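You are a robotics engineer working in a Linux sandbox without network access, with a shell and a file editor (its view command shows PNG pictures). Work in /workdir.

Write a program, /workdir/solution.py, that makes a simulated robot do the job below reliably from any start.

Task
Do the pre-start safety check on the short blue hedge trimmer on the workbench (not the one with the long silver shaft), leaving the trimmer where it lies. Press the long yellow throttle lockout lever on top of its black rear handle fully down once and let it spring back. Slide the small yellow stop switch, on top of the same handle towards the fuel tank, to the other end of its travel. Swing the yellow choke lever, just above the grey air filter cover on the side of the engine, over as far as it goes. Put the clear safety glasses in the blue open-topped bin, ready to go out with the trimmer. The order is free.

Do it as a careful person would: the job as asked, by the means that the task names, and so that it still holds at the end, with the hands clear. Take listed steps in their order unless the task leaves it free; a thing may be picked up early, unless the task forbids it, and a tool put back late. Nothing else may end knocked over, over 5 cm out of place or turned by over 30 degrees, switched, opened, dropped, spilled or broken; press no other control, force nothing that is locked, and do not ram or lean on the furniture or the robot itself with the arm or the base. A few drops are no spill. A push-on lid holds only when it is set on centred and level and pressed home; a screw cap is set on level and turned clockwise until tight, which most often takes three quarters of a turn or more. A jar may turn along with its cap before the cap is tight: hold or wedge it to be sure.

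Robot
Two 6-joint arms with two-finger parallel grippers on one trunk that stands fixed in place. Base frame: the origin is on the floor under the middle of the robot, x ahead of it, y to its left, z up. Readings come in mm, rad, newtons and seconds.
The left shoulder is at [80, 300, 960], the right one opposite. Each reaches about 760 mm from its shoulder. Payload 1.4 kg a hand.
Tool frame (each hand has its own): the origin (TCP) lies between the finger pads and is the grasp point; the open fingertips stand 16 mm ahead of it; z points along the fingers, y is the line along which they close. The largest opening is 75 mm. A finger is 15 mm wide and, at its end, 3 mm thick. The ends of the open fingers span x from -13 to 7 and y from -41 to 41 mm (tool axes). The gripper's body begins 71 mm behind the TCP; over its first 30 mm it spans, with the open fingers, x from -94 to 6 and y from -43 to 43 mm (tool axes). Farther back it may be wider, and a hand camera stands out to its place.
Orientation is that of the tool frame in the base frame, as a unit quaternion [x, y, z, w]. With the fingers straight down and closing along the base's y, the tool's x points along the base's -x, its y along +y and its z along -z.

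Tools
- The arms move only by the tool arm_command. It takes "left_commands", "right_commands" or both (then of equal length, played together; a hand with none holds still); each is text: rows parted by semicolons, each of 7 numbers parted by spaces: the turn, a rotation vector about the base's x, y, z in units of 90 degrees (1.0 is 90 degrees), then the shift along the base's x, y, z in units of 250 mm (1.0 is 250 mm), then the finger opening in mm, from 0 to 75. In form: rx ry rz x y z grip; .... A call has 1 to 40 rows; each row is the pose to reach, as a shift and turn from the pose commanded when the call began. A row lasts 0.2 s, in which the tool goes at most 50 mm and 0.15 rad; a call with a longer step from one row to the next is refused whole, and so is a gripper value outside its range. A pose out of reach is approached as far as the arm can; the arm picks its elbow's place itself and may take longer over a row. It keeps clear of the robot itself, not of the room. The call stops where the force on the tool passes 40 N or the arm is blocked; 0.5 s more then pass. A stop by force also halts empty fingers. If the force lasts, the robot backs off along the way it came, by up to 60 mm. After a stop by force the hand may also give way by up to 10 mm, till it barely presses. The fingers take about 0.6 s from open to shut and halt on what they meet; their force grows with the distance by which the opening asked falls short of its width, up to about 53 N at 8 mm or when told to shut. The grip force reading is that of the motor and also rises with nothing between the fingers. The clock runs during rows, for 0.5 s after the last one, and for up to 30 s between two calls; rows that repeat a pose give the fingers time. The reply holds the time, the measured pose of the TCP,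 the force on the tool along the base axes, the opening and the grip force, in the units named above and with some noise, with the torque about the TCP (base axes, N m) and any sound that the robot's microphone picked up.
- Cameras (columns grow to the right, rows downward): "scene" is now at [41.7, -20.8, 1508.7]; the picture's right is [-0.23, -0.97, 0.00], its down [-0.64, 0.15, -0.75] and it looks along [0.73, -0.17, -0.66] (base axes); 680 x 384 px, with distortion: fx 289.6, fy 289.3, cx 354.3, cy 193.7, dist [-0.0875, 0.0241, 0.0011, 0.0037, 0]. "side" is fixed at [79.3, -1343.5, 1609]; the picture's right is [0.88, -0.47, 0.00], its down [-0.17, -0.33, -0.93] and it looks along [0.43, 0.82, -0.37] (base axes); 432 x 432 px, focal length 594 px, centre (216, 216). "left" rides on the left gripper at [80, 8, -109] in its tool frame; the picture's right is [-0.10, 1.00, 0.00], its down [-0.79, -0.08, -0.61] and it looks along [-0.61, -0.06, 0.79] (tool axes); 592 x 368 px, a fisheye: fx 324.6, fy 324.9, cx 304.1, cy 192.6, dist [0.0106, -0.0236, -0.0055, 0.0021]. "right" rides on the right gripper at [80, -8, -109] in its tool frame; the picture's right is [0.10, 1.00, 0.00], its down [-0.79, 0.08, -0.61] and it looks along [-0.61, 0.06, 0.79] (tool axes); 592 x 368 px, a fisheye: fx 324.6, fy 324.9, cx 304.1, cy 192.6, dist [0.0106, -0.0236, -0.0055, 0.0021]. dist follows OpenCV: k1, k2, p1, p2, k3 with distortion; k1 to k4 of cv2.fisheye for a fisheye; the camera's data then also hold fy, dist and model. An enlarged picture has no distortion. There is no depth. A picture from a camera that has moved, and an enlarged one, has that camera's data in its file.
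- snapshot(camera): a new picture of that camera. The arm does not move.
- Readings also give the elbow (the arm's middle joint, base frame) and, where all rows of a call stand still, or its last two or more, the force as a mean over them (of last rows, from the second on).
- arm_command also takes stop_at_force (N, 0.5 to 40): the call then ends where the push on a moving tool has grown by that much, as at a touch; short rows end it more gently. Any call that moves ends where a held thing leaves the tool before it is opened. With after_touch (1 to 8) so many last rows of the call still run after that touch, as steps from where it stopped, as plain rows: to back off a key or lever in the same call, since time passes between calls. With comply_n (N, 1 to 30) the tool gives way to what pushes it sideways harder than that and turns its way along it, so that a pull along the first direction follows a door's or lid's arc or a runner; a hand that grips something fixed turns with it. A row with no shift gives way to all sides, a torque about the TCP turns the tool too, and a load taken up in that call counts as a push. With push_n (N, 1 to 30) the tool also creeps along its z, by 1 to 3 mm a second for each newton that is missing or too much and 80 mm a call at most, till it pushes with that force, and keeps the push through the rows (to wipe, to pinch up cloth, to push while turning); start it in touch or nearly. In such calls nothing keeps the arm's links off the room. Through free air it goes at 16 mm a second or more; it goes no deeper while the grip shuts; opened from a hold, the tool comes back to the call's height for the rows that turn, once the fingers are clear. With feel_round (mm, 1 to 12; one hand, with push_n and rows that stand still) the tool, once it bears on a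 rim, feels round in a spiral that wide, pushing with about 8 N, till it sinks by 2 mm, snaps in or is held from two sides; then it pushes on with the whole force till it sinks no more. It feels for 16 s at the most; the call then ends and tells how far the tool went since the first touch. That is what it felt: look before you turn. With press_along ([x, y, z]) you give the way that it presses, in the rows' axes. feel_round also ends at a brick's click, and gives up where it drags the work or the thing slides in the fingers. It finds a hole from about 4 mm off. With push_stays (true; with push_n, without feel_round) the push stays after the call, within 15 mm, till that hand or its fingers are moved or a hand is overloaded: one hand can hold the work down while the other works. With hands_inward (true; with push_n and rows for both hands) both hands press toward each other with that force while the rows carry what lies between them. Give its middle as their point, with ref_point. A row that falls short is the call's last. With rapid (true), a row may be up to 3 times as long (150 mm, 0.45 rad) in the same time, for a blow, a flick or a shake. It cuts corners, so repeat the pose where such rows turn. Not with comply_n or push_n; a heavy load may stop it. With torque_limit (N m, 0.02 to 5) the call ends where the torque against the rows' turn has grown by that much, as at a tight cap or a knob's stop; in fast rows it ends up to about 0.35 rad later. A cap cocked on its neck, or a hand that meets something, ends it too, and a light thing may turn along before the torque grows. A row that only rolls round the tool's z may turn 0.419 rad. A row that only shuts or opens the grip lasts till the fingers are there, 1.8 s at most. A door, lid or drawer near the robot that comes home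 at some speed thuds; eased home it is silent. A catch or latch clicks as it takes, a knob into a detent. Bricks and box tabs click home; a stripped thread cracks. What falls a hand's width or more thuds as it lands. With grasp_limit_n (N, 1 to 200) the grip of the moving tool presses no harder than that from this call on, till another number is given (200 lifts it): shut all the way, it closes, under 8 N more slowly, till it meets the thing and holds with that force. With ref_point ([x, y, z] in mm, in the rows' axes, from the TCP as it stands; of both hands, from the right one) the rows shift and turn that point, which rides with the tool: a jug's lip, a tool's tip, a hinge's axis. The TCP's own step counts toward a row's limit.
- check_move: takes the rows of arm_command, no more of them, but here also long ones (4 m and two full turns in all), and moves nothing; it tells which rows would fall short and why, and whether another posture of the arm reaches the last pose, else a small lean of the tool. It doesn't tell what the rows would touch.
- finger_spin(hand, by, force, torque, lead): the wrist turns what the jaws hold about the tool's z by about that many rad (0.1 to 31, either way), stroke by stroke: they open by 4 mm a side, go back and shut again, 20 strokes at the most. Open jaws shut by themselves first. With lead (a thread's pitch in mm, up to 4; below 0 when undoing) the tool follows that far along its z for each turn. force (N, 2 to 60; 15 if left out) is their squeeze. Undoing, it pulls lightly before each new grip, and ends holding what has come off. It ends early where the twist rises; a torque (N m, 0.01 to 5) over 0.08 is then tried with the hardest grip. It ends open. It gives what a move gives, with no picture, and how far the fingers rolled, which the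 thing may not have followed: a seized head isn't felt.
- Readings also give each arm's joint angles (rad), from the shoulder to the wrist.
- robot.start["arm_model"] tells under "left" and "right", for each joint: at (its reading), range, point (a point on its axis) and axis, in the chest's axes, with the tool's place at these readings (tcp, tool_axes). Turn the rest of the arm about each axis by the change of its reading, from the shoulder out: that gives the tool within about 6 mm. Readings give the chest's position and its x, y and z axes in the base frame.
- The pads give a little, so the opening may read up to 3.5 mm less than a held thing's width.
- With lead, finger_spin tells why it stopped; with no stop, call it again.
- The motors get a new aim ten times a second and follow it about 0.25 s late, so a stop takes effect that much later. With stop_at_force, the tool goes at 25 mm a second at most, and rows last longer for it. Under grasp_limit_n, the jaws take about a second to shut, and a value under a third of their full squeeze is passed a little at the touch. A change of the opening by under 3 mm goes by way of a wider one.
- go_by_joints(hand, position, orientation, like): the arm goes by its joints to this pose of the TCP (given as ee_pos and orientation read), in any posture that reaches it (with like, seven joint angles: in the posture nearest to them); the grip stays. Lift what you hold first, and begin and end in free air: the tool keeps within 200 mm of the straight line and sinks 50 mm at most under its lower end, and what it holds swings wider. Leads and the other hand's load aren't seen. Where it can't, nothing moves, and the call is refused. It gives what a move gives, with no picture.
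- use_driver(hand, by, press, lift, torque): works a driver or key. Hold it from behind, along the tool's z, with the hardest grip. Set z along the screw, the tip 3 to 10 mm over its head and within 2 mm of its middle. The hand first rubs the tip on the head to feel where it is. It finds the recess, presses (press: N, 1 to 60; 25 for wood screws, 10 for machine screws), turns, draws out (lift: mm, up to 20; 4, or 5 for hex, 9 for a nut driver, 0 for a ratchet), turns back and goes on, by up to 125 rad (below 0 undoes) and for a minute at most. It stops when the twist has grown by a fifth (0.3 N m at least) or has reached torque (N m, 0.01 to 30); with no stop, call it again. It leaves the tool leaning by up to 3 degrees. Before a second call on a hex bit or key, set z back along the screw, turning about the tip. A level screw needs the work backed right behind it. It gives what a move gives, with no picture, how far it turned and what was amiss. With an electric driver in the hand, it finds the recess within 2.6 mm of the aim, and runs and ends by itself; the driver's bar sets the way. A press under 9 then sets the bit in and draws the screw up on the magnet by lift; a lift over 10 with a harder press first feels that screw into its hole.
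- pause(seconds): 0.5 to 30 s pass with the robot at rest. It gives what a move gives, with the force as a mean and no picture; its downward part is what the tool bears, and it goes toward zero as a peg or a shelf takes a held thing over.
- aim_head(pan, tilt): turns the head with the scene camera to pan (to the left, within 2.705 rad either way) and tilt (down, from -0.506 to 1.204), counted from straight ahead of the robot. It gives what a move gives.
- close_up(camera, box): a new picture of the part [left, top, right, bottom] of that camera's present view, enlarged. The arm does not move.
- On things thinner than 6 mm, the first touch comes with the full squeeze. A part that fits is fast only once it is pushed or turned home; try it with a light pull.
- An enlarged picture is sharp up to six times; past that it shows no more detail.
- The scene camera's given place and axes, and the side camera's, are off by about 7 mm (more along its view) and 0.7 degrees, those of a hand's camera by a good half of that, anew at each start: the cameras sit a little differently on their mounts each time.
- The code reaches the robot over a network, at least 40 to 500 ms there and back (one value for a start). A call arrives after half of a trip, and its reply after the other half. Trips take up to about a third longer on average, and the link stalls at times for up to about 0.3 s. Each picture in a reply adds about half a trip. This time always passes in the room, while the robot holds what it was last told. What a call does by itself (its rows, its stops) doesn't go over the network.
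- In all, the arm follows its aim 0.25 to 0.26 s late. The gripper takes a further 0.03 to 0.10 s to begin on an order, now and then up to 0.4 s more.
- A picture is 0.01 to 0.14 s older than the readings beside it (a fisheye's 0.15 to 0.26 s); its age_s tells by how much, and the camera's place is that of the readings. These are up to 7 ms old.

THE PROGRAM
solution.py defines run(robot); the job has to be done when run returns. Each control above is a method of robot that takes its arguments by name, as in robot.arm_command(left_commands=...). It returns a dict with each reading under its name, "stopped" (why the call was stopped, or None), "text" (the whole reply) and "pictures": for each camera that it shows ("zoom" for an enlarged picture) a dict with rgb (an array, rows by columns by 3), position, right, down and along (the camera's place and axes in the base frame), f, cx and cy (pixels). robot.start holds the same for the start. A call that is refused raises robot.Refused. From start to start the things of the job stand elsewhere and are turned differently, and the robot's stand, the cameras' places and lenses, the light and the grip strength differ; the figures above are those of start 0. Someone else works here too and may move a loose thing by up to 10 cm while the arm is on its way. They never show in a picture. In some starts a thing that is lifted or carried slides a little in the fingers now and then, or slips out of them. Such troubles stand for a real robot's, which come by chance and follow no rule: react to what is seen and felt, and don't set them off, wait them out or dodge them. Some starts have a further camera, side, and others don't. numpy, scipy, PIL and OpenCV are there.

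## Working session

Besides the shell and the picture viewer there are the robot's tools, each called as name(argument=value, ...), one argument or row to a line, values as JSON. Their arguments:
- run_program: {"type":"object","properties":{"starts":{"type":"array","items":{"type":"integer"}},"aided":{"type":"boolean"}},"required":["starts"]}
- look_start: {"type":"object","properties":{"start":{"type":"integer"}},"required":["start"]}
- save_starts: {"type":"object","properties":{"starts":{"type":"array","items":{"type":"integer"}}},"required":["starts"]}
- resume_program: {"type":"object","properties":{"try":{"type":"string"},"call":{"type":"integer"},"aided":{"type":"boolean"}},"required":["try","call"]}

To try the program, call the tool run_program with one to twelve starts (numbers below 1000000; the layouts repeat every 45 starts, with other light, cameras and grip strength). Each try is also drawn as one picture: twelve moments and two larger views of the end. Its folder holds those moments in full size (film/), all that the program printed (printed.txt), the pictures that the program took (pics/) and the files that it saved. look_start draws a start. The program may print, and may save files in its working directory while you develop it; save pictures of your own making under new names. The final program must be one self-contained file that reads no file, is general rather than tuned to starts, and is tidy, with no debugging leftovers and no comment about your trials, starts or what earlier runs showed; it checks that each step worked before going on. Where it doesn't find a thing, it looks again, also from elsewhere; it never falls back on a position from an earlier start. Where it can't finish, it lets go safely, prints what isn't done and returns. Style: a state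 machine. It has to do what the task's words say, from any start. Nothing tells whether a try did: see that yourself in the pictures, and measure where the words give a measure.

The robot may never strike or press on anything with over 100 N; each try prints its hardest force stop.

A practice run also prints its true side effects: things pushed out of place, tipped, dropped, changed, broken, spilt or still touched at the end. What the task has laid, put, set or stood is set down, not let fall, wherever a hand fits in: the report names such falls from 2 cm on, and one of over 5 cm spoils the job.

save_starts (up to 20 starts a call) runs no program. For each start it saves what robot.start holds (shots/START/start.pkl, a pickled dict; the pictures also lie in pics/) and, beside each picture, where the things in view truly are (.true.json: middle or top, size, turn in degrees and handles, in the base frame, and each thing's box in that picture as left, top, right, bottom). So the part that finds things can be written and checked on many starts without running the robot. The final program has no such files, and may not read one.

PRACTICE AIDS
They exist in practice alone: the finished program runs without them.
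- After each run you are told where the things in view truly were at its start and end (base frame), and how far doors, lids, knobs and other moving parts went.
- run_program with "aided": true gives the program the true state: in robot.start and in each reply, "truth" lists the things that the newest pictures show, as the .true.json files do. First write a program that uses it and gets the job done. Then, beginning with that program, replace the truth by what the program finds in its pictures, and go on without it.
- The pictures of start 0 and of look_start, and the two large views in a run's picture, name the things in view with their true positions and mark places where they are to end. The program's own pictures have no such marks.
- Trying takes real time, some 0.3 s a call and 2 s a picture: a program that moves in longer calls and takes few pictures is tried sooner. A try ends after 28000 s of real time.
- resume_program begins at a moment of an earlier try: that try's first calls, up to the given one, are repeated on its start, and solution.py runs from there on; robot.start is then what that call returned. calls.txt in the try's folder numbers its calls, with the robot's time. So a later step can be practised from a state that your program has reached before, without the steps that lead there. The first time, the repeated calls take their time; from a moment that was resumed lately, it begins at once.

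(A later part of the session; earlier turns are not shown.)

```bash
cd /workdir/dev; cat src/25_things.py src/30_arm.py
```

```text
# ---------------------------------------------------------------- the glasses
#
# Their frame: origin on the bench under the middle of the folded glasses, x along them, y towards
# the temples.

def curve(count, *knots):
    """Points along a smooth curve through the knots, each followed by its tangent."""
    spline, along = CubicSpline(np.linspace(0, 1, len(knots)), knots), np.linspace(0.02, 0.98, count)
    return np.c_[spline(along), unit(spline(along, 1))]


def mirrored(*knots):
    return np.vstack([vec(*knots[:0:-1]) * [-1, 1, 1], knots])


BROW = curve(27, *mirrored([0, -18.9, 41.8], [26.6, -16.1, 41.9], [49, -5.4, 42], [68, 11.9, 42.1]))
NOSE = curve(7, *mirrored([0, -16.4, 26.1], [5.4, -16.2, 23.1], [10, -15.9, 13.3], [12.1, -15.5, 7]))
TEMPLES = np.vstack([curve(8, [-66, 28.7, 34.1], [-22, 30.6, 33.4]), curve(7, [62, 21.9, 33.9], [22, 23.2, 33.1])])
TEMPLE_ENDS = np.vstack([curve(12, [-19, 30.7, 33], [2, 30.8, 29.5], [24, 31.3, 20], [41, 32.2, 6.1]),
                         curve(12, [19, 23.2, 33], [-2, 24.5, 29.5], [-24, 25.7, 20.3], [-41, 25.8, 6.8])])
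WHITE_PARTS = np.vstack([BROW, NOSE, TEMPLES])
GLASSES_LINES = np.vstack([WHITE_PARTS, TEMPLE_ENDS])[:, :3]
LENS_FOOT = np.c_[BROW[::2, :2], np.interp(np.abs(BROW[::2, 0]), [0, 15, 35, 55, 68], [20, 2, 0, 6, 20])]
HINGES = grid_of([-70, 70], [13, 19], [24, 32, 39])
BEHIND_LENS = np.vstack([TEMPLES[:, :3], TEMPLE_ENDS[:, :3], HINGES, [[68, 22, 34], [-70, 28, 34]]])
GLASSES = np.vstack([BROW[::2, :3], LENS_FOOT, BEHIND_LENS[::2]])
GLASSES_MIDDLE = vec(0, 3, 25)


def ridges(view, scale):
    """How much each pixel looks like a thin white line and like a thin black one."""
    disc = cv2.getStructuringElement(cv2.MORPH_ELLIPSE, (2 * int(5 * scale + 1) + 1,) * 2)
    white = cv2.morphologyEx(np.log(view.rgb.min(-1) + 10), cv2.MORPH_TOPHAT, disc)
    black = cv2.morphologyEx(np.log(view.rgb.max(-1) + 10), cv2.MORPH_BLACKHAT, disc)
    return 8 * blur(white, scale), 3 * blur(black, 1.3 * scale)


def glasses_marks(images, softness):
    white, black = (blur(cv2.dilate(ramp(image, 1, 3.5), np.ones((int(2 * softness) | 1,) * 2)), softness / 2)
                    for image in images)
    white, black = (image - blur(image, 5 * softness) for image in (white, black))
    return [(white, BROW[1::3, :3]), (white, TEMPLES[::2, :3]), (black, TEMPLE_ENDS[1::2, :3])]


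def glasses_cues(images):
    def find(view, pose, reach):
        return np.vstack([line_cues(view, pose, parts[:, :3], across(view, pose, parts[:, :3], parts[:, 3:]),
                                    functools.partial(sample, image), reach, weight=1)
                          for image, parts in zip(images, (WHITE_PARTS, TEMPLE_ENDS))])
    return find


# ---------------------------------------------------------------- the bin
#
# Its frame: origin on the bench under its middle, y away from its low end.

def bin_edges(x, front, back, top, low, corner):
    """Points along the bin's outer edges: place, tangent and the radius of the rounding there."""
    a, b, c = x - corner, front + corner, back - corner
    edges = [([-a, back, z], [a, back, z], 0) for z in (0, top)] + [([-a, front, z], [a, front, z], 0) for z in (0, low)]
    for side in (-1, 1):
        edges += [([side * x, b, z], [side * x, c, z], 0) for z in (0, top)]
        edges += [([side * a, y, 0], [side * a, y, top], corner) for y in (b, c)]
    return vec(*[[*point, *unit(np.subtract(end, start)), radius] for start, end, radius in edges
                 for point in np.linspace(start, end, 12)[1:-1]])


BIN_EDGES = bin_edges(73.6, -117, 117, 123.8, 64.5, 6)
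BIN_FLOOR = 3.0
BIN_WALLS = vec([-74, -70, -117, 117, 0, 124], [70, 74, -117, 117, 0, 124], [-74, 74, 113, 117, 0, 124],
                [-74, 74, -117, -113, 0, 65], [-74, -63, -117, -113, 0, 124], [63, 74, -117, -113, 0, 124],
                [-74, 74, 106, 117, 98, 118])
BIN_BOXES = np.vstack([BIN_WALLS, [-74, 74, -117, 117, 0, BIN_FLOOR]])
BIN_BLOCK = vec([-75, 75, -118, 118, 0, 125])
BIN_LABEL = vec([-53, 53, -119, -117, 29, 54])
BIN_MIDDLE = vec(0, 0, 62)
BIN_INSIDE = grid_of(span(50, 25), span(90, 30), [25])


def bin_overlap(view, middle, radius):
    """A function that rates poses of the bin by how well it would cover the blue seen round `middle`."""
    points = grid_of(span(radius, 10), span(radius, 10), [0]) @ view.facing(middle)
    points = middle + points[(norm(points) < radius) & view.shows(view.project(middle + points))]
    blue, beyond = sample(blueness(view.rgb), view.project(points)), view.eye + 4 * (points - view.eye)

    def rate(pose):
        eye, ends = pose.local(view.eye), pose.local(beyond)
        covered = behind_boxes(eye, ends, BIN_BOXES) & ~(behind_boxes(eye, ends, BIN_LABEL) & (eye[1] < BIN_LABEL[0, 2]))
        return blue[covered].sum() / (covered.sum() + blue[~covered].sum() + 1)
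    return rate


def bin_outline(view, pose):
    """The points of the bin's edges that show against the room, and their outward directions there."""
    eye, (points, tangents, radii) = pose.local(view.eye), np.split(BIN_EDGES, [3, 6], 1)
    aside = unit(np.cross(tangents, points - eye))
    left, right = (behind_boxes(eye, eye + 4 * (points + side * aside * (radii + 6) - eye), BIN_BOXES)
                   for side in (-1, 1))
    outward = aside * np.where(left, 1, -1)[:, None]
    return (points + outward * radii)[left != right], outward[left != right]


def bin_cues(view, pose, reach):
    points, outward = bin_outline(view, pose)
    normals = unit(view.project(pose(points + outward)) - view.project(pose(points)))
    return line_cues(view, pose, points, normals, view.blue_edges, reach, weight=1)


# ---------------------------------------------------------------- arms
#
# A posture is six joint angles in degrees: swing, shoulder, elbow, wrist pitch, wrist yaw, roll.

LIMITS = vec([-145, 145], [-60, 115], [22, 172], [-85, 85], [-85, 85], [-115, 115])
SHOULDER, UPPER_ARM, FOREARM, WRIST_LINK = vec(20, 0, 0), vec(0, 0, 264), vec(-60, 0, 245), vec(0, 0, 74)
WRIST = vec(-44, 0, -166.3)    # where the last two joints meet, in the tool frame
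TIP = vec(6, 0, 16)            # the lower corner of the shut fingertips, in the tool frame
PAD = vec(-5, 0, -6)           # between the middles of the pads
HAND_CAMERA = vec(80, 0, -109)
PLAY = vec(0.13, 0.4, 0.32, 0.32, 0.24, 0.2)    # how far each joint trails its aim through friction
FOLDED, TUCKED, RAISED = (-17, 83, 79, 0, 0), (-38, 142, 0, 0, 0), (-17, 83, -5, 0, 0)


def at_tip(axes, tip):
    return Pose(axes, tip - axes @ TIP)


def hand_spheres(gap):
    """The hand as spheres [x, y, z, radius] in the tool frame."""
    finger = [(13, [1], 3), (0, [3, -9], 3), (-15, [1, -12, -24], 5),
              (-35, [-4, -25, -45], 10), (-58, [-8, -35, -60, -80], 15)]
    spheres = [[x, side * (gap / 2 + half), z, half]
               for z, xs, half in finger for x in xs for side in (-1, 1)]
    spheres += [[x, y, -86, 20] for x in (-78, -44, -10) for y in (-32, 0, 32)]
    spheres += [[-44, 0, z, 36] for z in (-120, -145, -166)]
    spheres += [[80, 0, -112, 26], [45, 0, -118, 14], [15, 0, -118, 14]]
    return np.array(spheres, float)


def outside_fingers(points, gap):
    """How far points in the tool frame lie outside the wedge that two fingers and their gap make up."""
    x, y, back = points[..., 0], np.abs(points[..., 1]), TIP[2] - points[..., 2]
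    edge = np.interp(back, [0, 16, 31, 51, 74], [-5, -13, -29, -55, -95])
    return np.max([-back, x - 7, (edge - x) / 1.25, y - gap / 2 - 2.5 - back / 4], 0)


def between(a, b, share):
    return Pose(rotation(rotvec_of(b.R @ a.R.T) * share) @ a.R, a.p + (b.p - a.p) * share)


def rows_needed(a, b, step, twist=0.115):
    return max(norm(b.p - a.p) / step, norm(rotvec_of(b.R @ a.R.T)) / min(twist, step / 150))


def rows_through(start, goals, *limits):
    """Poses on the straight way through the goals, no farther apart than the limits allow."""
    poses = []
    for a, b in zip([start, *goals], goals):
        count = max(1, int(np.ceil(rows_needed(a, b, *limits))))
        poses += [between(a, b, (i + 1) / count) for i in range(count)]
    return poses


class Arm:
    """One arm with its gripper and camera; poses are given as the readings give them."""

    def __init__(self, robot, side):
        self.robot, self.side = robot, side
        outward = 1 if side == "left" else -1
        self.base = robot.start["chest position"] + vec(60, 300 * outward, 0)
        self.rests = [(70 * outward, *FOLDED), (-30 * outward, *TUCKED), (105 * outward, *FOLDED)]
        self.camera_shift = None
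        self.lead = np.zeros(6)
        self.read(robot.start)
        self.grip = float(np.clip(self.gap, 0, 75))
        self.aim, self.trail = self.pose, []    # the pose as commanded, and earlier ones to go back by
        self.first_view = self.pose, View(robot.start["pictures"][side])
        mask_hand(self.first_view[1], self.pose, 20)

    def forward(self, q):
        """The tool's pose in this posture, and the places of the elbow and the two wrist joints."""
        q = np.moveaxis(q, -1, 0)
        plane = turn("z", q[0])
        pitches = plane @ turn("y", np.cumsum(q[1:4], 0))
        links = [axes @ link for axes, link in zip(pitches, (UPPER_ARM, FOREARM, WRIST_LINK))]
        joints = self.base + plane @ SHOULDER + np.cumsum(links, 0)
        axes = pitches[-1] @ turn("x", q[4]) @ turn("z", q[5])
        return Pose(axes, joints[-1] - axes @ WRIST), joints

    def posture_at(self, pose):
        """The posture that puts the tool there, whatever the joints' limits; NaN if too far."""
        wrist = pose(WRIST) - self.base
        back = turn("z", -bearing(wrist))
        axes = back @ pose.R
        pitch = (bearing(axes[..., ::-2, 2]) + 60) % 360 - 60
        yaw, roll = -np.degrees(np.arcsin(np.clip(axes[..., 1, 2], -1, 1))), bearing(axes[..., 1, 1::-1])
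        end = apply(back, wrist) - SHOULDER - turn("y", pitch) @ WRIST_LINK
        a, b, c = norm(UPPER_ARM), norm(FOREARM), norm(end)
        cosine = (c * c - a * a - b * b) / (2 * a * b)
        bend = np.arccos(np.where(np.abs(cosine) < 1, cosine, np.nan))
        shoulder = bearing(end[..., ::-2]) - np.degrees(np.arctan2(b * np.sin(bend), a + b * np.cos(bend)))
        elbow = np.degrees(bend) - bearing(FOREARM[::-2])
        return np.stack([bearing(wrist), shoulder, elbow, pitch - shoulder - elbow, yaw, roll], -1)

    def ease(self, pose):
        """How many degrees the tightest joint has to spare there; below zero if out of reach."""
        q = self.posture_at(pose)
        return np.nan_to_num(np.minimum(q - LIMITS[:, 0], LIMITS[:, 1] - q).min(-1), nan=-90)

    def raised(self, pose, height):
        """The pose after the shoulder alone has lifted the fingertips by about `height` mm."""
        angle = np.degrees(height / norm((pose(TIP) - self.base)[..., :2]))
        return self.forward(self.posture_at(pose) - angle[..., None] * np.eye(6)[1])[0]

    def pointing_at(self, point):
        """The pose that brings the fingertips nearest to the point by the wrist alone."""
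        q, wrist = self.posture_at(self.pose), np.eye(6)[3:5]
        slope = np.stack([self.forward(q + e)[0](TIP) - self.pose(TIP) for e in wrist], 1)
        return self.forward(q + np.linalg.lstsq(slope, point - self.pose(TIP), rcond=None)[0] @ wrist)[0]

    def spheres(self, pose, gap):
        """The hand and forearm as centres in the base frame and radii."""
        hand = hand_spheres(gap)
        elbow, end, wrist = self.forward(self.posture_at(pose))[1]
        forearm = np.stack([*np.linspace(wrist, end, 3), *np.linspace(end, elbow, 6)[1:]], -2)
        return np.concatenate([pose(hand[:, :3]), forearm], -2), np.r_[hand[:, 3], np.full(8, 38)]

    def can_see(self, points):
        """Which points in the tool frame the hand's camera shows, past the nearly shut fingers."""
        pose, view = self.first_view
        return view.shows(view.project(pose(points)))

    def read(self, reply):
        own = {key[len(self.side) + 1:]: value for key, value in reply.items()
               if key.startswith(self.side + "_")}
        self.pose = Pose(Rotation.from_quat(own["orientation"]).as_matrix(), own["ee_pos"])
        self.force = np.array(own["wrist_force"], float)  #DEV
        self.gap = own["finger_gap"]

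    def lead_on(self, poses):
        """The poses with each joint led a little in the way that it turns, to make up for friction."""
        aims, first, q = [], self.lead, self.posture_at(self.pose)
        for pose in poses:
            q, before = self.posture_at(pose), q
            if np.isfinite(q - before).all():
                play = PLAY + vec(0, 0.6, 0, 0, 0, 0) * max(0, np.sin(np.radians(q[1])))
                self.lead = np.clip(self.lead + 3 * (q - before), -play, play)
                pose = self.forward(q + self.lead - first)[0]
            aims.append(pose)
        return aims

    def play(self, poses, grip=None, **options):
        """Runs the poses as rows."""
        self.grip = self.grip if grip is None else grip
        origin, poses = self.pose, rows_through(self.pose, self.lead_on(poses), 49, 0.145)
        for first in range(0, len(poses), 40):
            part = poses[first:first + 40]
            rows = [np.r_[rotvec_of(pose.R @ origin.R.T) / (np.pi / 2), (pose.p - origin.p) / 250,
                          self.grip] for pose in part]
            text = "; ".join(" ".join(f"{value:.5f}" for value in row) for row in rows)
            reply = self.robot.arm_command(**{self.side + "_commands": text}, **options)
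            self.read(reply)
            self.reply = reply  #DEV
            if "out of reach" in reply["text"] or reply["stopped"]: note("  !!", reply["stopped"], [l for l in reply["text"].split("\n") if "out of reach" in l])  #DEV
            if "sound" in reply["text"].lower(): note("  ~~", [l for l in reply["text"].split("\n") if "sound" in l.lower()])  #DEV
            if reply["stopped"]:
                self.aim = self.pose
                raise Trouble(f"the {self.side} arm was stopped: {reply['stopped']}")
            self.aim = Pose(part[-1].R @ origin.R.T @ self.aim.R, self.aim.p + part[-1].p - origin.p)
            origin = part[-1]

    def move(self, *goals, step=35, hold=0, **options):
        """Straight through the goals, at most `step` mm a row."""
        if not all(np.isfinite(goal.p).all() for goal in goals):
            raise Trouble(f"the place is out of the {self.side} arm's reach")
        self.play(rows_through(self.pose, goals + goals[-1:] * hold, step), **options)

    def set_fingers(self, grip, force=200):
        self.move(self.pose, grip=grip, hold=3, grasp_limit_n=force)

    def mark(self):
        """Notes this pose as a step on the way out of a tight place."""
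        if not self.trail:
            self.aim = self.pose
        self.trail.append(self.aim)

    def retrace(self):
        """Goes back through the noted poses, which also takes off any push that has built up."""
        if self.trail:
            way, self.trail, self.pose = self.trail[::-1], [], self.aim
            self.move(*way, step=12)

    def path(self, *postures):
        """The tool's poses on the way through the postures, evenly by the joints."""
        q = [self.posture_at(self.pose)]
        for goal in np.array(postures, float):
            coarse = self.forward(np.linspace(q[-1], goal, 9))[0]
            count = 8 * max(rows_needed(coarse[i], coarse[i + 1], 38) for i in range(8))
            q += list(np.linspace(q[-1], goal, int(np.ceil(count - 1e-3)) + 1)[1:])
        return self.forward(np.array(q[1:] or q))[0]

    def look(self):
        """A picture from the hand's camera, with the part that the hand covers marked blind."""
        reply = self.robot.snapshot(camera=self.side)
        LAST["truth"] = reply.get("truth", [])  #DEV
        view = View(reply["pictures"][self.side])
        view.eye = view.eye + self.pose.R @ self.camera_shift
        mask_hand(view, self.pose, self.gap)
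        return view


def mask_hand(view, tool, gap):
    finger = vec([7, 0, 16], [-5, 0, 16], [7, 3, 16], [7, 11, -15], [7, 0, -50], [7, 30, -50],
                 [-75, 0, -50], [-75, 30, -50])
    parts = [(finger + [0, gap / 2, 0]) * [1, side, 1] for side in (-1, 1)]
    parts.append(box_corners([-44, 0, -80], [50, 24 + gap / 2, 10]))
    for corners in parts:
        hull = cv2.convexHull(view.project(tool(corners)).round().astype(np.int32))
        cv2.fillConvexPoly(view.blind, hull, 1)
        cv2.polylines(view.blind, [hull], True, 1, 8)


def camera_shift(view, tool, gap):
    """How far the hand's camera sits off its given place, judged by the two open fingertips."""
    shade, rows, sides = np.log(view.rgb[..., 1] + 10), [], []
    size = int(9 * view.pixels_per_mm(tool.p))
    for side in (-1, 1):
        underside = (vec([6, 0, 16], [6, 2, 16], [7, 10, -20], [7, 0, -20]) + [0, gap / 2, 0]) * [1, side, 1]
        corners = view.project(tool(underside))
        apex = corners[:2].mean(0)
        pattern = np.full((2 * size + 1, 2 * size + 1), 255, np.uint8)
        cv2.fillConvexPoly(pattern, (16 * (corners - apex + size)).astype(np.int32), 0, cv2.LINE_AA, 4)
        around = span(2.2 * size, 1)
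        patch = cv2.getRectSubPix(shade, (len(around), len(around)), apex.tolist())
        scores = cv2.matchTemplate(patch, pattern.astype(np.float32), cv2.TM_CCOEFF_NORMED)
        peak = peak_of(scores)
        if peak is None or scores.max() < 0.6:
            return None
        ray = view.rays(apex + peak - (len(scores) - 1) / 2)[0] @ tool.R
        rows.append(np.eye(3) - np.outer(ray, ray))
        sides.append(rows[-1] @ (underside[:2].mean(0) - tool.local(view.eye)))
    return np.linalg.lstsq(np.vstack(rows), np.concatenate(sides), rcond=None)[0]


class Head:
    def __init__(self, robot):
        self.robot = robot
        self.view = View(robot.start["pictures"]["scene"])

    def face(self, point):
        """Turns to the point and returns the whole view."""
        direction = unit(point - self.view.eye)
        self.robot.aim_head(pan=float(np.radians(bearing(direction))), tilt=min(1.2, float(np.arcsin(-direction[2]))))
        self.view = View(self.robot.snapshot(camera="scene")["pictures"]["scene"])
        return self.view

    def zoom(self, point, width):
        """An enlarged picture, about `width` mm wide, round the point."""
        size = self.view.size
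        if not self.view.shows(self.view.project(point), size[1] / 4):
            self.face(point)
        half = size * min(0.49, width * self.view.pixels_per_mm(point) / size[0] / 2)
        middle = np.clip(self.view.project(point), half, size - half)
        box = np.r_[middle - half, middle + half].astype(int).tolist()
        reply = self.robot.close_up(camera="scene", box=box)
        LAST["truth"] = reply.get("truth", [])  #DEV
        return View(reply["pictures"]["zoom"])
```

```bash
cd /workdir/dev; cat src/20_trimmer.py src/35_find.py src/38_plan.py src/39_controls.py
```

```text
# ---------------------------------------------------------------- the trimmer
#
# Its frame: origin on the bench under the fuel cap, y towards the rear handle, x away from the
# air filter's side.

SCREWS = vec([-14.2, 211.3, 80.4, 3.8, 1], [-14.5, 191.4, 20.2, 3.8, 1], [-14.8, 91.0, 17.3, 2.6, 1],
             [-18.0, 31.8, 23.7, 4.6, 1], [-18.0, 3.3, 23.5, 4.6, 1], [-17.8, 48.0, 84.2, 2.6, 1],
             [-14.7, 103.4, 129.0, 2.4, 1], [-15.0, 86.0, 131.4, 3.6, 1], [-55.3, -163.8, 166.0, 3, -1],
             [-49.0, -172.6, 126.5, 3, -1], [-49.5, -173.1, 57.5, 3, -1], [-55.6, -53.6, 145.7, 3, -1])
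HANDLE_TOP = vec([62, 145], [85, 141.5], [100, 138], [118, 134], [150, 125.5], [170, 117])
SWITCH_TRAVEL = 11 * unit(vec(0, -0.99, 0.15))
CHOKE_PIVOT, CHOKE_TRAVEL = vec(-58, -117, 145.3), 45.0
ENGINE = vec(-55, 55, -186, -30, 30, 181)
TRIMMER_BOXES = vec(ENGINE, [-45, 45, -135, -35, 0, 200], [-62, 15, -62, 8, 190, 212],
                    [-100, -55, -166, -84, 0, 140], [-112, -100, -135, -113, 90, 118],
                    [-48, 48, -40, 48, 0, 130], [-24, 24, -24, 24, 0, 152], [-16, 16, 45, 70, 0, 145],
                    [-16, 16, 70, 170, 0, 120], [-16, 16, 170, 225, 0, 115],
                    [-112, 114, -255, -205, 0, 120], [-112, 114, -272, -226, 120, 211],
                    [-70, 70, -310, -170, 0, 160])


def prism(profile, half_width):
    return vec(*[[x, y, z] for y, z in profile for x in (-half_width, half_width)])


def column(plan, low, high):
    return vec(*[[x, y, z] for x, y in plan for z in (low, high)])


def handle_top(y):
    return np.interp(y, *HANDLE_TOP.T)


COVER = column([(side * x, y) for side in (-1, 1) for x, y in
                [(33.5, -30.2), (53.8, -50.4), (53.8, -173.8), (42.4, -184.5)]], 160.2, 178.8)
PARTS = {    # the corners of each part's core and the radius by which it is rounded
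    "cap": (column([turn("z", a)[:2, 0] * 22.6 for a in range(0, 360, 10)], 131.5, 150.5), 0.8),
    "knob": (box_corners([-105.2, -124.0, 103.7], [3.3, 1.2, 11], -30), 2.5),
    "trigger": (prism([(114.1, 93.4), (112.1, 84.5), (108.9, 76.5), (87.2, 96.7)], 4.3), 1.5),
    "lever": (prism([(117.3, 133), (140.3, 133.4), (151.6, 131.4), (160.2, 128.4), (163, 125.5),
                     (164.7, 116.2)], 3.5), 2.0),
    "switch": (box_corners([0, 79.9, 145], [4.4, 3.0, 2.2], -8.6), 1.3),
    "choke": (box_corners([-62.3, -130.7, 145.3], [10.7, 13.5, 3.6]), 1.3),
}


def part_corners(name, state):
    """The corners of a part in the trimmer's frame after this share of its travel."""
    corners = PARTS[name][0]
    if name == "choke":
        swung = (corners - CHOKE_PIVOT) @ turn("z", CHOKE_TRAVEL * state) + CHOKE_PIVOT
        return np.minimum(swung, [-56.5, np.inf, np.inf])    # the rest lies inside the engine
    return corners + SWITCH_TRAVEL * state


def part_cues(view, pose, name, state, reach):
    radius = PARTS[name][1]
    points, normals = outline(view, pose, part_corners(name, state))
    heights = points[:, 2]
    clear = {"trigger": heights < 92, "choke": heights > 145, "knob": heights > 0,
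             "cap": ~behind_boxes(pose.local(view.eye), points - [0, 3, 0], ENGINE[None])
             }.get(name, heights + radius > handle_top(points[:, 1]) + 2)
    return line_cues(view, pose, points[clear], normals[clear], view.yellow_edges, reach, radius)


def cover_cues(view, pose, reach):
    """The two ends and the near lower edge of the engine's blue cover."""
    points, normals = outline(view, pose, COVER, 3)
    ends = (points[:, 2] > 161) & (points[:, 2] < 177)
    lower = grid_of([-53.8], np.arange(-170, -52, 6), [160.2])
    points = np.vstack([points[ends], lower])
    normals = np.vstack([normals[ends], across(view, pose, lower, vec(0, 1, 0))])
    return line_cues(view, pose, points, normals, view.blue_edges, reach, 1.5)


def trimmer_cues(states):
    """The cues of the fixed parts and of the controls whose states are given."""
    def find(view, pose, reach):
        parts = {"cap": 0, "knob": 0, "trigger": 0, "lever": 0, **states}
        return np.vstack([disc_cues(view, pose, SCREWS, reach), cover_cues(view, pose, reach)]
                         + [part_cues(view, pose, name, state, reach) for name, state in parts.items()])
    return find


def trimmer_marks(view, softness):
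    yellow = vec([-22, 0, 141], [-18, 12, 141], [-18, -10, 141], [-108, -120, 111], [-108, -124, 104],
                 [-108, -128, 97], [-73, -123, 147], [-73, -136, 147], [-5, 140, 132], [-5, 153, 129],
                 [-5, 76, 146], [-5, 104, 88])
    black = vec([-14, 72, 120], [-14, 95, 116], [-14, 125, 120], [-14, 150, 104], [-14, 175, 97],
                [-14, 203, 62], [-14, 191, 38], [-14, 150, 20], [-14, 110, 20], [-14, 60, 24], [-14, 58, 90])
    blue = grid_of([-55], np.linspace(-140, -55, 6), [164, 175])
    return [(blur(yellowness(view.rgb), softness), yellow), (blur(darkness(view.rgb), softness), black),
            (blur(blueness(view.rgb), softness), blue)]


# ---------------------------------------------------------------- finding and following things
#
# `search` finds a thing anew in a picture and has the head check it closely; `track` follows it in
# a picture from a hand. Both tell whether they recognised it.

def grounded(view, pose, points):
    """The pose moved along the line of sight till the lowest of its points is on the bench."""
    ray = pose(points.mean(0)) - view.eye
    return pose.shifted(ray * (BENCH_Z - pose(points)[:, 2].min()) / ray[2])


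def share_seen(view, pose, points, agreeing, least=30):
    return len(agreeing) / max(least, view.shows(view.project(pose(points))).sum())


class Trimmer:
    name, boxes = "trimmer", TRIMMER_BOXES

    def __init__(self):
        self.pose = None
        self.states = {"switch": 0.0, "choke": 0.0}

    @staticmethod
    def guess(view):
        places = grid_of(span(1000, 12), span(1000, 12), [BENCH_Z])
        places = places[(norm(places[:, :2]) < 1000) & (places[:, 0] > 200) & view.shows(view.project(places))]
        return search_bench(view, trimmer_marks(view, 2), Pose(np.eye(3), np.zeros(3)), places, span(60, 10), 12)[0]

    def search(self, view, head):
        before, self.pose = self.pose, self.guess(view)
        close = head.zoom(self.pose([0, 0, 100]), 600)
        if not self.track(close, vec(0, 0, 100), 16, unsure=("switch", "choke")):
            self.pose = before
            return False
        self.states.update({name: self.state_of(close, name) for name in ("switch", "choke")})
        self.pose = grounded(close, self.pose, np.zeros((1, 3)))
        return True

    def track(self, view, target, reach=0, unsure=()):
        cues = trimmer_cues({name: state for name, state in self.states.items() if name not in unsure})
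        pivot = self.pose(target)
        fits = [refine(view, self.pose, cues, reaches, pivot, slack)
                for reaches, slack in (((3, 2, 2), (2, 0.7)), ((7, 4, 2, 2), (4, 1.5)))]
        if reach:
            marks = trimmer_marks(view, 3 * view.pixels_per_mm(pivot))
            for depth in span(reach, 15):
                shifts = grid_of(span(reach, 4), span(reach, 4), [depth]) @ view.axes
                guess = best_match(view, marks, self.pose, shifts)[0]
                fits.append(refine(view, guess, cues, (8, 5, 3, 2), pivot, (15, 4 if reach > 20 else 1.5)))
        pose, agreeing = max(fits, key=lambda fit: fit[1][:, 6].sum())
        found = agreeing[:, 6].sum() > max(20, 0.55 * cues(view, pose, 4)[:, 6].sum())
        log(self, view, pose, f"{agreeing[:, 6].sum():.0f}/{cues(view, pose, 4)[:, 6].sum():.0f}", found, target=target, reach=reach, unsure=unsure)  #DEV
        if found:
            self.pose = pose
        return found

    def state_of(self, view, name):
        """The share of its travel at which the control covers the yellow in the picture best."""
        covered = functools.partial(self.covered, view, yellowness(view.rgb) - 0.2, name)
        note(f"   {name} {max(np.linspace(0, 1.2, 49), key=covered):.2f}", " ".join(f"{covered(s):.0f}" for s in np.linspace(0, 1.2, 7)))  #DEV
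        return max(np.linspace(0, 1, 41), key=covered)

    def lever_is_up(self, view):
        note("  lever area", round(self.covered(view, yellowness(view.rgb), "lever", 0)))  #DEV
        return self.covered(view, yellowness(view.rgb), "lever", 0) > 65

    def covered(self, view, image, name, state):
        """The sum of the image over the part's silhouette, in square mm."""
        corners = self.pose(part_corners(name, state))
        mask = view.silhouette(corners, PARTS[name][1]) * (1 - view.blind)
        return (mask * image).sum() / view.pixels_per_mm(corners[0]) ** 2


class Bin:
    name, boxes = "bin", BIN_BOXES

    def __init__(self):
        self.pose = None

    @staticmethod
    def fit(view, pose, reach, yaws):
        """Tries the bin round the pose and fits the likeliest placements. Returns the best one, how
        well it covers the blue and the share of its outline that is seen."""
        rate = bin_overlap(view, pose(BIN_MIDDLE), 190 + reach)
        guesses = [pose.turned(turn("z", yaw), pose.p).shifted(shift) for yaw in yaws
                   for shift in grid_of(span(reach, 20), span(reach, 20), [0])]
        fits = []
        for guess in [pose, *sorted(guesses, key=rate)[-5:]]:
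            for reaches, slack in (((25, 14, 7), (15, 3)), ((10, 5, 3), (8, 1.5))):
                guess, agreeing = refine(view, guess, bin_cues, reaches, guess(BIN_MIDDLE), slack)
            fits.append((guess, rate(guess), share_seen(view, guess, bin_outline(view, guess)[0], agreeing)))
        return max(fits, key=lambda fit: fit[1] + 0.2 * fit[2] - 3e-4 * norm(fit[0].p - pose.p))

    def search(self, view, head):
        """Takes a close look at each large blue patch within reach."""
        _, _, stats, middles = cv2.connectedComponentsWithStats((blueness(view.rgb) > 0.5).astype(np.uint8))
        for area, middle in sorted(zip(stats[1:, cv2.CC_STAT_AREA], middles[1:]), key=lambda patch: -patch[0]):
            place = view.on_level(middle, BENCH_Z + BIN_MIDDLE[2])[0]
            if area > 9000 * view.pixels_per_mm(place) ** 2 and norm(place[:2]) < 1200:
                close = head.zoom(place, 560)
                pose, overlap, share = self.fit(close, Pose(np.eye(3), place - BIN_MIDDLE), 40, range(0, 360, 12))
                log(self, close, pose, f"{overlap:.2f}/{share:.2f}", overlap > 0.7 and share > 0.55)  #DEV
                if overlap > 0.7 and share > 0.55:
                    self.pose = grounded(close, pose, np.zeros((1, 3)))
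                    return True
        return False

    def track(self, view, target, reach=20):
        pose, overlap, share = self.fit(view, self.pose, reach, span(reach / 4, 12))
        found = overlap > 0.7 and share > 0.4
        log(self, view, pose, f"{overlap:.2f}/{share:.2f}", found, reach=reach)  #DEV
        if found:
            self.pose = pose
        return found

    def holds(self, point):
        return box_distance(self.pose.local(point), BIN_BLOCK) < 0

    def floor_seen(self, eye):
        """How much of the space just over the floor can be seen from there."""
        return 1 - behind_boxes(self.pose.local(eye), BIN_INSIDE, BIN_WALLS).mean()

    def shows_contents(self, view):
        """Whether something pale lies inside, against the blue of the walls and the floor."""
        pixels = grid_of(*(np.arange(0, size, 2.0) for size in view.size))
        eye, rays = self.pose.local(view.eye), view.rays(pixels) @ self.pose.R
        inside = (behind_boxes(eye, eye + 900 * rays, vec([-62, 62, -105, 100, 0, 50]))
                  & ~behind_boxes(eye, eye + 900 * rays, BIN_LABEL + [-6, 6, -4, 0, -6, 6]))
        pale = inside & view.shows(pixels) & (sample(blueness(view.rgb), pixels) < 0.3)
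        note("  pale", round(4 * pale.sum() / view.pixels_per_mm(self.pose.p) ** 2), round(self.floor_seen(view.eye), 2))  #DEV
        return 4 * pale.sum() > 150 * view.pixels_per_mm(self.pose.p) ** 2


class Glasses:
    name, boxes = "glasses", vec([-73, 73, -21, 34, 0, 44])

    def __init__(self):
        self.pose = None

    @staticmethod
    def fit(view, guesses, shifts, yaws, slack):
        """Searches round each guess and fits the likeliest; returns the best pose and the share that agrees."""
        scale = np.median([view.pixels_per_mm(guess(GLASSES_MIDDLE)) for guess in guesses])
        images = ridges(view, scale)
        soft, sharp, fits = glasses_marks(images, 4 * scale), glasses_marks(images, 1.5 * scale), []
        matches = [best_match(view, soft, guess, shifts, yaws) for guess in guesses]
        for pose, _ in sorted(matches, key=lambda match: -match[1])[:8]:
            nudges = grid_of(span(7, 1.4), span(7, 1.4), [0]) @ view.facing(pose.p)
            pose = best_match(view, sharp, pose, nudges, span(6, 2))[0]
            pose, agreeing = refine(view, pose, glasses_cues(images), (6, 4, 3, 2), pose(GLASSES_MIDDLE), slack)
            fits.append((pose, share_seen(view, pose, GLASSES_LINES, agreeing, 55)))
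        return max(fits, key=lambda fit: fit[1])

    def search(self, view, head):
        places = grid_of(span(1100, 90), span(1100, 90), [BENCH_Z])
        places = places[(norm(places[:, :2]) < 1100) & view.shows(view.project(places + GLASSES_MIDDLE), -30)]
        pose, share = self.fit(view, [Pose(np.eye(3), place) for place in places],
                               grid_of(span(45, 6), span(45, 6), [0]), range(0, 360, 8), (8, 2))
        log(self, view, pose, f"{share:.2f}", share > 0.5)  #DEV
        if share > 0.5:
            view = head.zoom(pose(GLASSES_MIDDLE), 300)
            pose, share = self.fit(view, [pose], grid_of(span(12, 3), span(12, 3), [0]), span(8, 4), (8, 2))
            log(self, view, pose, f"{share:.2f}", share > 0.6)  #DEV
        if share > 0.6:
            self.pose = grounded(view, pose, GLASSES)
        return share > 0.6

    def track(self, view, target, reach=0):
        images = ridges(view, view.pixels_per_mm(self.pose(GLASSES_MIDDLE)))
        pose, agreeing = refine(view, self.pose, glasses_cues(images), (7, 4, 2.5, 2), self.pose(target), (4, 2))
        fits = [(pose, share_seen(view, pose, GLASSES_LINES, agreeing))]
        if reach:
            axes = view.facing(self.pose(GLASSES_MIDDLE))
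            fits.append(self.fit(view, [self.pose.shifted(depth * axes[2]) for depth in span(reach, 10)],
                                 grid_of(span(reach, 3), span(reach, 3), [0]) @ axes, span(8, 4), (10, 4)))
        pose, share = max(fits, key=lambda fit: fit[1])
        log(self, view, pose, f"{share:.2f}", share > 0.5, target=target, reach=reach)  #DEV
        if share > 0.5:
            self.pose = pose
        return share > 0.5

    def track_held(self, view, tool):
        """Follows the glasses in the fingers, where they may have slid or swung."""
        if self.track(view, self.pose.local(tool.p)):
            return True
        swung = [self.pose.turned(rotation(np.radians(angle) * tool.R[:, 1]), tool.p) for angle in span(70, 7)]
        pose, share = self.fit(view, swung, grid_of(span(18, 3), span(3, 3), span(18, 3)) @ tool.R.T, (0,), (8, 6))
        log(self, view, pose, f"held {share:.2f}", share > 0.6)  #DEV
        if share > 0.6:
            self.pose = pose
        return share > 0.6


# ---------------------------------------------------------------- planning the glasses' way
#
# A "room" is a list of (pose, boxes) to keep clear of. A "load" is the glasses' pose in the tool frame.

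GROUND = vec([-2000, 2000, -2000, 2000, -500, 0])
BENCH = Pose(np.eye(3), BENCH_Z * UP), GROUND
PINCH_GAP, RELEASE_GAP, EMPTY_GAP = 22, 16, 1.2
STAND_OFF = 70                  # how far back the hand first looks at the glasses
LIFTS = (12, 30, 55, 90, 130)   # the heights at which the way into the bin is checked


def clearance(room, centres, radii):
    gaps = [(box_distance(place.local(centres), boxes) - radii).min(-1) for place, boxes in room]
    return np.nan_to_num(np.min(gaps, 0), nan=-100)


def shortfall(value, needed, liked):
    """A cost that is mild below what is liked and steep below what is needed."""
    return 0.6 * np.maximum(liked - value, 0) + 20 * np.maximum(needed - value, 0)


@functools.cache
def pinches():
    """Ways to pinch the lens across its brow. Returns the hand's poses in the glasses' frame, each at
    several leans and first upright, and how tightly the fingers fit between the lens and the temples."""
    x, flip, dip = grid_of([0, -16, 16, -30, 30, -41, 41, -48, 48], (0, 180), range(30, 109, 6)).T[..., None]
    brow, lean = BROW[np.abs(BROW[:, 0] - x).argmin(1), None], vec(0, -10, 10, -20, 20)
    axes = turn("z", bearing(brow[..., 3:]) + flip) @ turn("x", lean) @ turn("y", 90 + dip)
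    hands = Pose(axes, brow[..., :3] - axes @ PAD)
    lens = hands.local(np.vstack([BROW[:, :3], LENS_FOOT]))
    front = np.maximum(outside_fingers(lens, PINCH_GAP), PINCH_GAP / 2 - np.abs(lens[..., 1])) - 2
    back = outside_fingers(hands.local(BEHIND_LENS), PINCH_GAP) - 3
    return hands, 3 * shortfall(np.minimum(front.min(-1), back.min(-1)), 3, 9) + 0.3 * np.abs(lean) + 0.05 * np.abs(x)


def hand_cost(arm, room, poses):
    """How tight it is for the arm to come down to these poses; only at the end may it come close.

    The fingers should be side by side there, or the glasses would stay lying on the lower one."""
    gaps = [clearance(room, *arm.spheres(arm.raised(poses, height), RELEASE_GAP)) for height in (0, *LIFTS)]
    return (shortfall(gaps[0], 1, 3) + shortfall(np.min(gaps[1:], 0), 8, 16) + shortfall(arm.ease(poses), 5, 8)
            + shortfall(-np.abs(elevation(poses.R[..., 1])), -24, -10))


def load_cost(hands, load):
    """Rates hands at these poses in the bin's frame: the glasses should touch the floor, keep clear of
    the walls and lie as flat as can be."""
    points = hands(load(GLASSES))
    low = points[..., 2].min(-1) - BIN_FLOOR
    propped = hands(load(GLASSES_MIDDLE))[..., 2] - GLASSES_MIDDLE[2] - BIN_FLOOR
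    inside = (vec(70, 110) - np.abs(points[..., :2]).max(-2)).min(-1)
    return (np.maximum(propped, 0) + shortfall(elevation(hands.R @ load.R[:, 2]), 25, 40)
            + shortfall(low, 0, 2) + shortfall(-low, -12, -2) + shortfall(inside, 5, 12))


def placing_cost(arm, room, bin_pose, hands, load):
    poses = bin_pose @ hands
    walls = [clearance([(bin_pose, BIN_WALLS)], arm.raised(poses, height)(load(GLASSES)), 2) for height in LIFTS]
    return hand_cost(arm, room, poses) + np.nan_to_num(load_cost(hands, load)) + shortfall(np.min(walls, 0), 3, 8)


def hands_in_bin(arm, room, bin_pose, rng):
    """A random choice of the poses that the hand can take in or just over the bin, and their costs."""
    count = 80000
    axes = turn("z", bearing(bin_pose.p - arm.base) - bin_pose.yaw)
    for axis, low, high in (("y", 90, 195), ("x", -55, 55), ("z", -110, 110)):
        axes = axes @ turn(axis, rng.uniform(low, high, count))
    hands = at_tip(axes, rng.uniform([-62, -110, 12], [62, 105, 135], (count, 3)))
    hands = hands[(arm.ease(bin_pose @ hands) > 4) & (np.abs(elevation(hands.R[..., 1])) < 26)][:9000]
    hands = hands[clearance(room, *arm.spheres(bin_pose @ hands, RELEASE_GAP)) > 1][:2500]
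    return hands, hand_cost(arm, room, bin_pose @ hands)


def improve_placing(arm, room, bin_pose, hand, load, rng, sizes=np.geomspace(1, 0.12, 12)):
    """Nudges the hand's pose in the bin towards the gentlest release; returns it and its cost."""
    for size in sizes:
        noise = np.vstack([np.zeros(6), rng.normal(size=(120, 6)) * size])
        tries = at_tip(Rotation.from_rotvec(0.15 * noise[:, :3]).as_matrix() @ hand.R, hand(TIP) + 12 * noise[:, 3:])
        costs = placing_cost(arm, room, bin_pose, tries, load)
        hand = tries[costs.argmin()]
    return hand, costs.min()


def pinch_costs(arm, room, glasses):
    """How tight it is to come to each of the pinches and to lift the glasses, and how little is seen."""
    hands, costs = pinches()
    costs = np.where((costs < 40) & (arm.ease(glasses @ hands) > 0), costs, np.inf)
    near = np.isfinite(costs)
    hands, poses = hands[near], glasses @ hands[near]
    way = [poses.backed(distance) for distance in (0, 30, STAND_OFF)] + [arm.raised(poses, height) for height in (25, 55)]
    gap = np.min([clearance(room, *arm.spheres(pose, PINCH_GAP)) for pose in way], 0)
    seen = arm.can_see(hands.backed(30).local(GLASSES_LINES))
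    for place, boxes in room:
        seen &= ~behind_boxes(place.local(way[1](HAND_CAMERA))[:, None], place.local(glasses(GLASSES_LINES)), boxes)
    costs[near] += (shortfall(gap, 5, 12) + shortfall(np.min([arm.ease(pose) for pose in way], 0), 3, 9)
                    + shortfall(30 * seen.mean(1), 18, 30))
    return costs


def plan_transfer(arm, room, glasses, bin_pose, rng):
    """Chooses a pinch together with a release. Returns the hand's pose in the glasses' frame, the
    load that it gives, and the hand's pose in the bin's frame."""
    hands, tightness = hands_in_bin(arm, room, bin_pose, rng)
    options = []
    for leans, costs in zip(pinches()[0], pinch_costs(arm, room, glasses)):
        if len(tightness) and costs.min() < 60:
            load = leans[0].inverse()
            more = tightness + load_cost(hands, load)
            options.append((costs.min() + more.min(), costs.min(), leans[costs.argmin()], load, hands[more.argmin()]))
    plans = []
    for _, cost, hand, load, release in sorted(options, key=lambda option: option[0])[:8]:
        release, more = improve_placing(arm, room, bin_pose, release, load, rng)
        plans.append((cost + more, hand, load, release))
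    if not plans:
        raise Trouble("there is no way to take the glasses to the bin")
    best = min(plans, key=lambda plan: plan[0])
    note("plan", len(tightness), len(options), round(best[0]), [round(o[1]) for o in options if o[3] is best[2]], describe(arm, room, glasses, bin_pose, *best[1:]))  #DEV
    return best[1:]


# ---------------------------------------------------------------- the ways to the controls
#
# A route lists poses of the hand in the trimmer's frame, each with the tolerance to which it is to
# be met; the first one is in free air. `skew` turns the hand away from square for an easier reach.

LEVER_GAP, SWITCH_GAP, CHOKE_GAP = 62, 42, 75
RIGHT_TIP, CHOKE_HEIGHT = TIP - [0, CHOKE_GAP / 2, 0], 144
HANDLE_GAP = 34    # with the fingers shut on the handle and the lever down


def lever_route(skew):
    """The open fingers go over and under the handle, behind the trigger, to squeeze the lever down."""
    up = vec(0, 0.326, 0.946)
    axes = rotation(np.radians(skew) * up) @ tool_axes(0, 0, 71)
    end = Pose(axes, vec(3, 151, 133.3) - 21.5 * up).backed(16)
    return [(end.backed(70), None), (end.backed(30), vec(3, 2, 2)), (end, vec(2, 2, 2))]


def switch_route(skew):
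    """One finger comes down behind the switch and one before the handle's end, to draw the two together."""
    axes = tool_axes(skew, 12, 15)
    over = at_tip(axes, vec(3, 72, 152))
    return [(over.shifted(turn("z", skew) @ [-63, 0, 8]), None), (over, vec(2, 2, 2)),
            (at_tip(axes, vec(3, 71.5, 139)), vec(2, 2, 1.5))]


def choke_route(skew):
    """The right finger alone slips in between the lever's end and the plug lead."""
    axes = tool_axes(skew + 3, 15)
    steps = [([-135, -144, 172], None), ([-97, -146, 154], vec(6, 3, 3)),
             ([-82, -147.3, 146.5], vec(3.5, 1, 1.5)), ([-65.5, -147.6, CHOKE_HEIGHT], vec(2, 2, 1.5))]
    return [(Pose(axes, tip - axes @ RIGHT_TIP), tolerance) for tip, tolerance in steps]


ROUTES = {"lever": (lever_route, (0, -8, 8, -16, 16)), "switch": (switch_route, (0, -8, 8, -16, 16)),
          "choke": (choke_route, (0, -6, 8, 16))}
```

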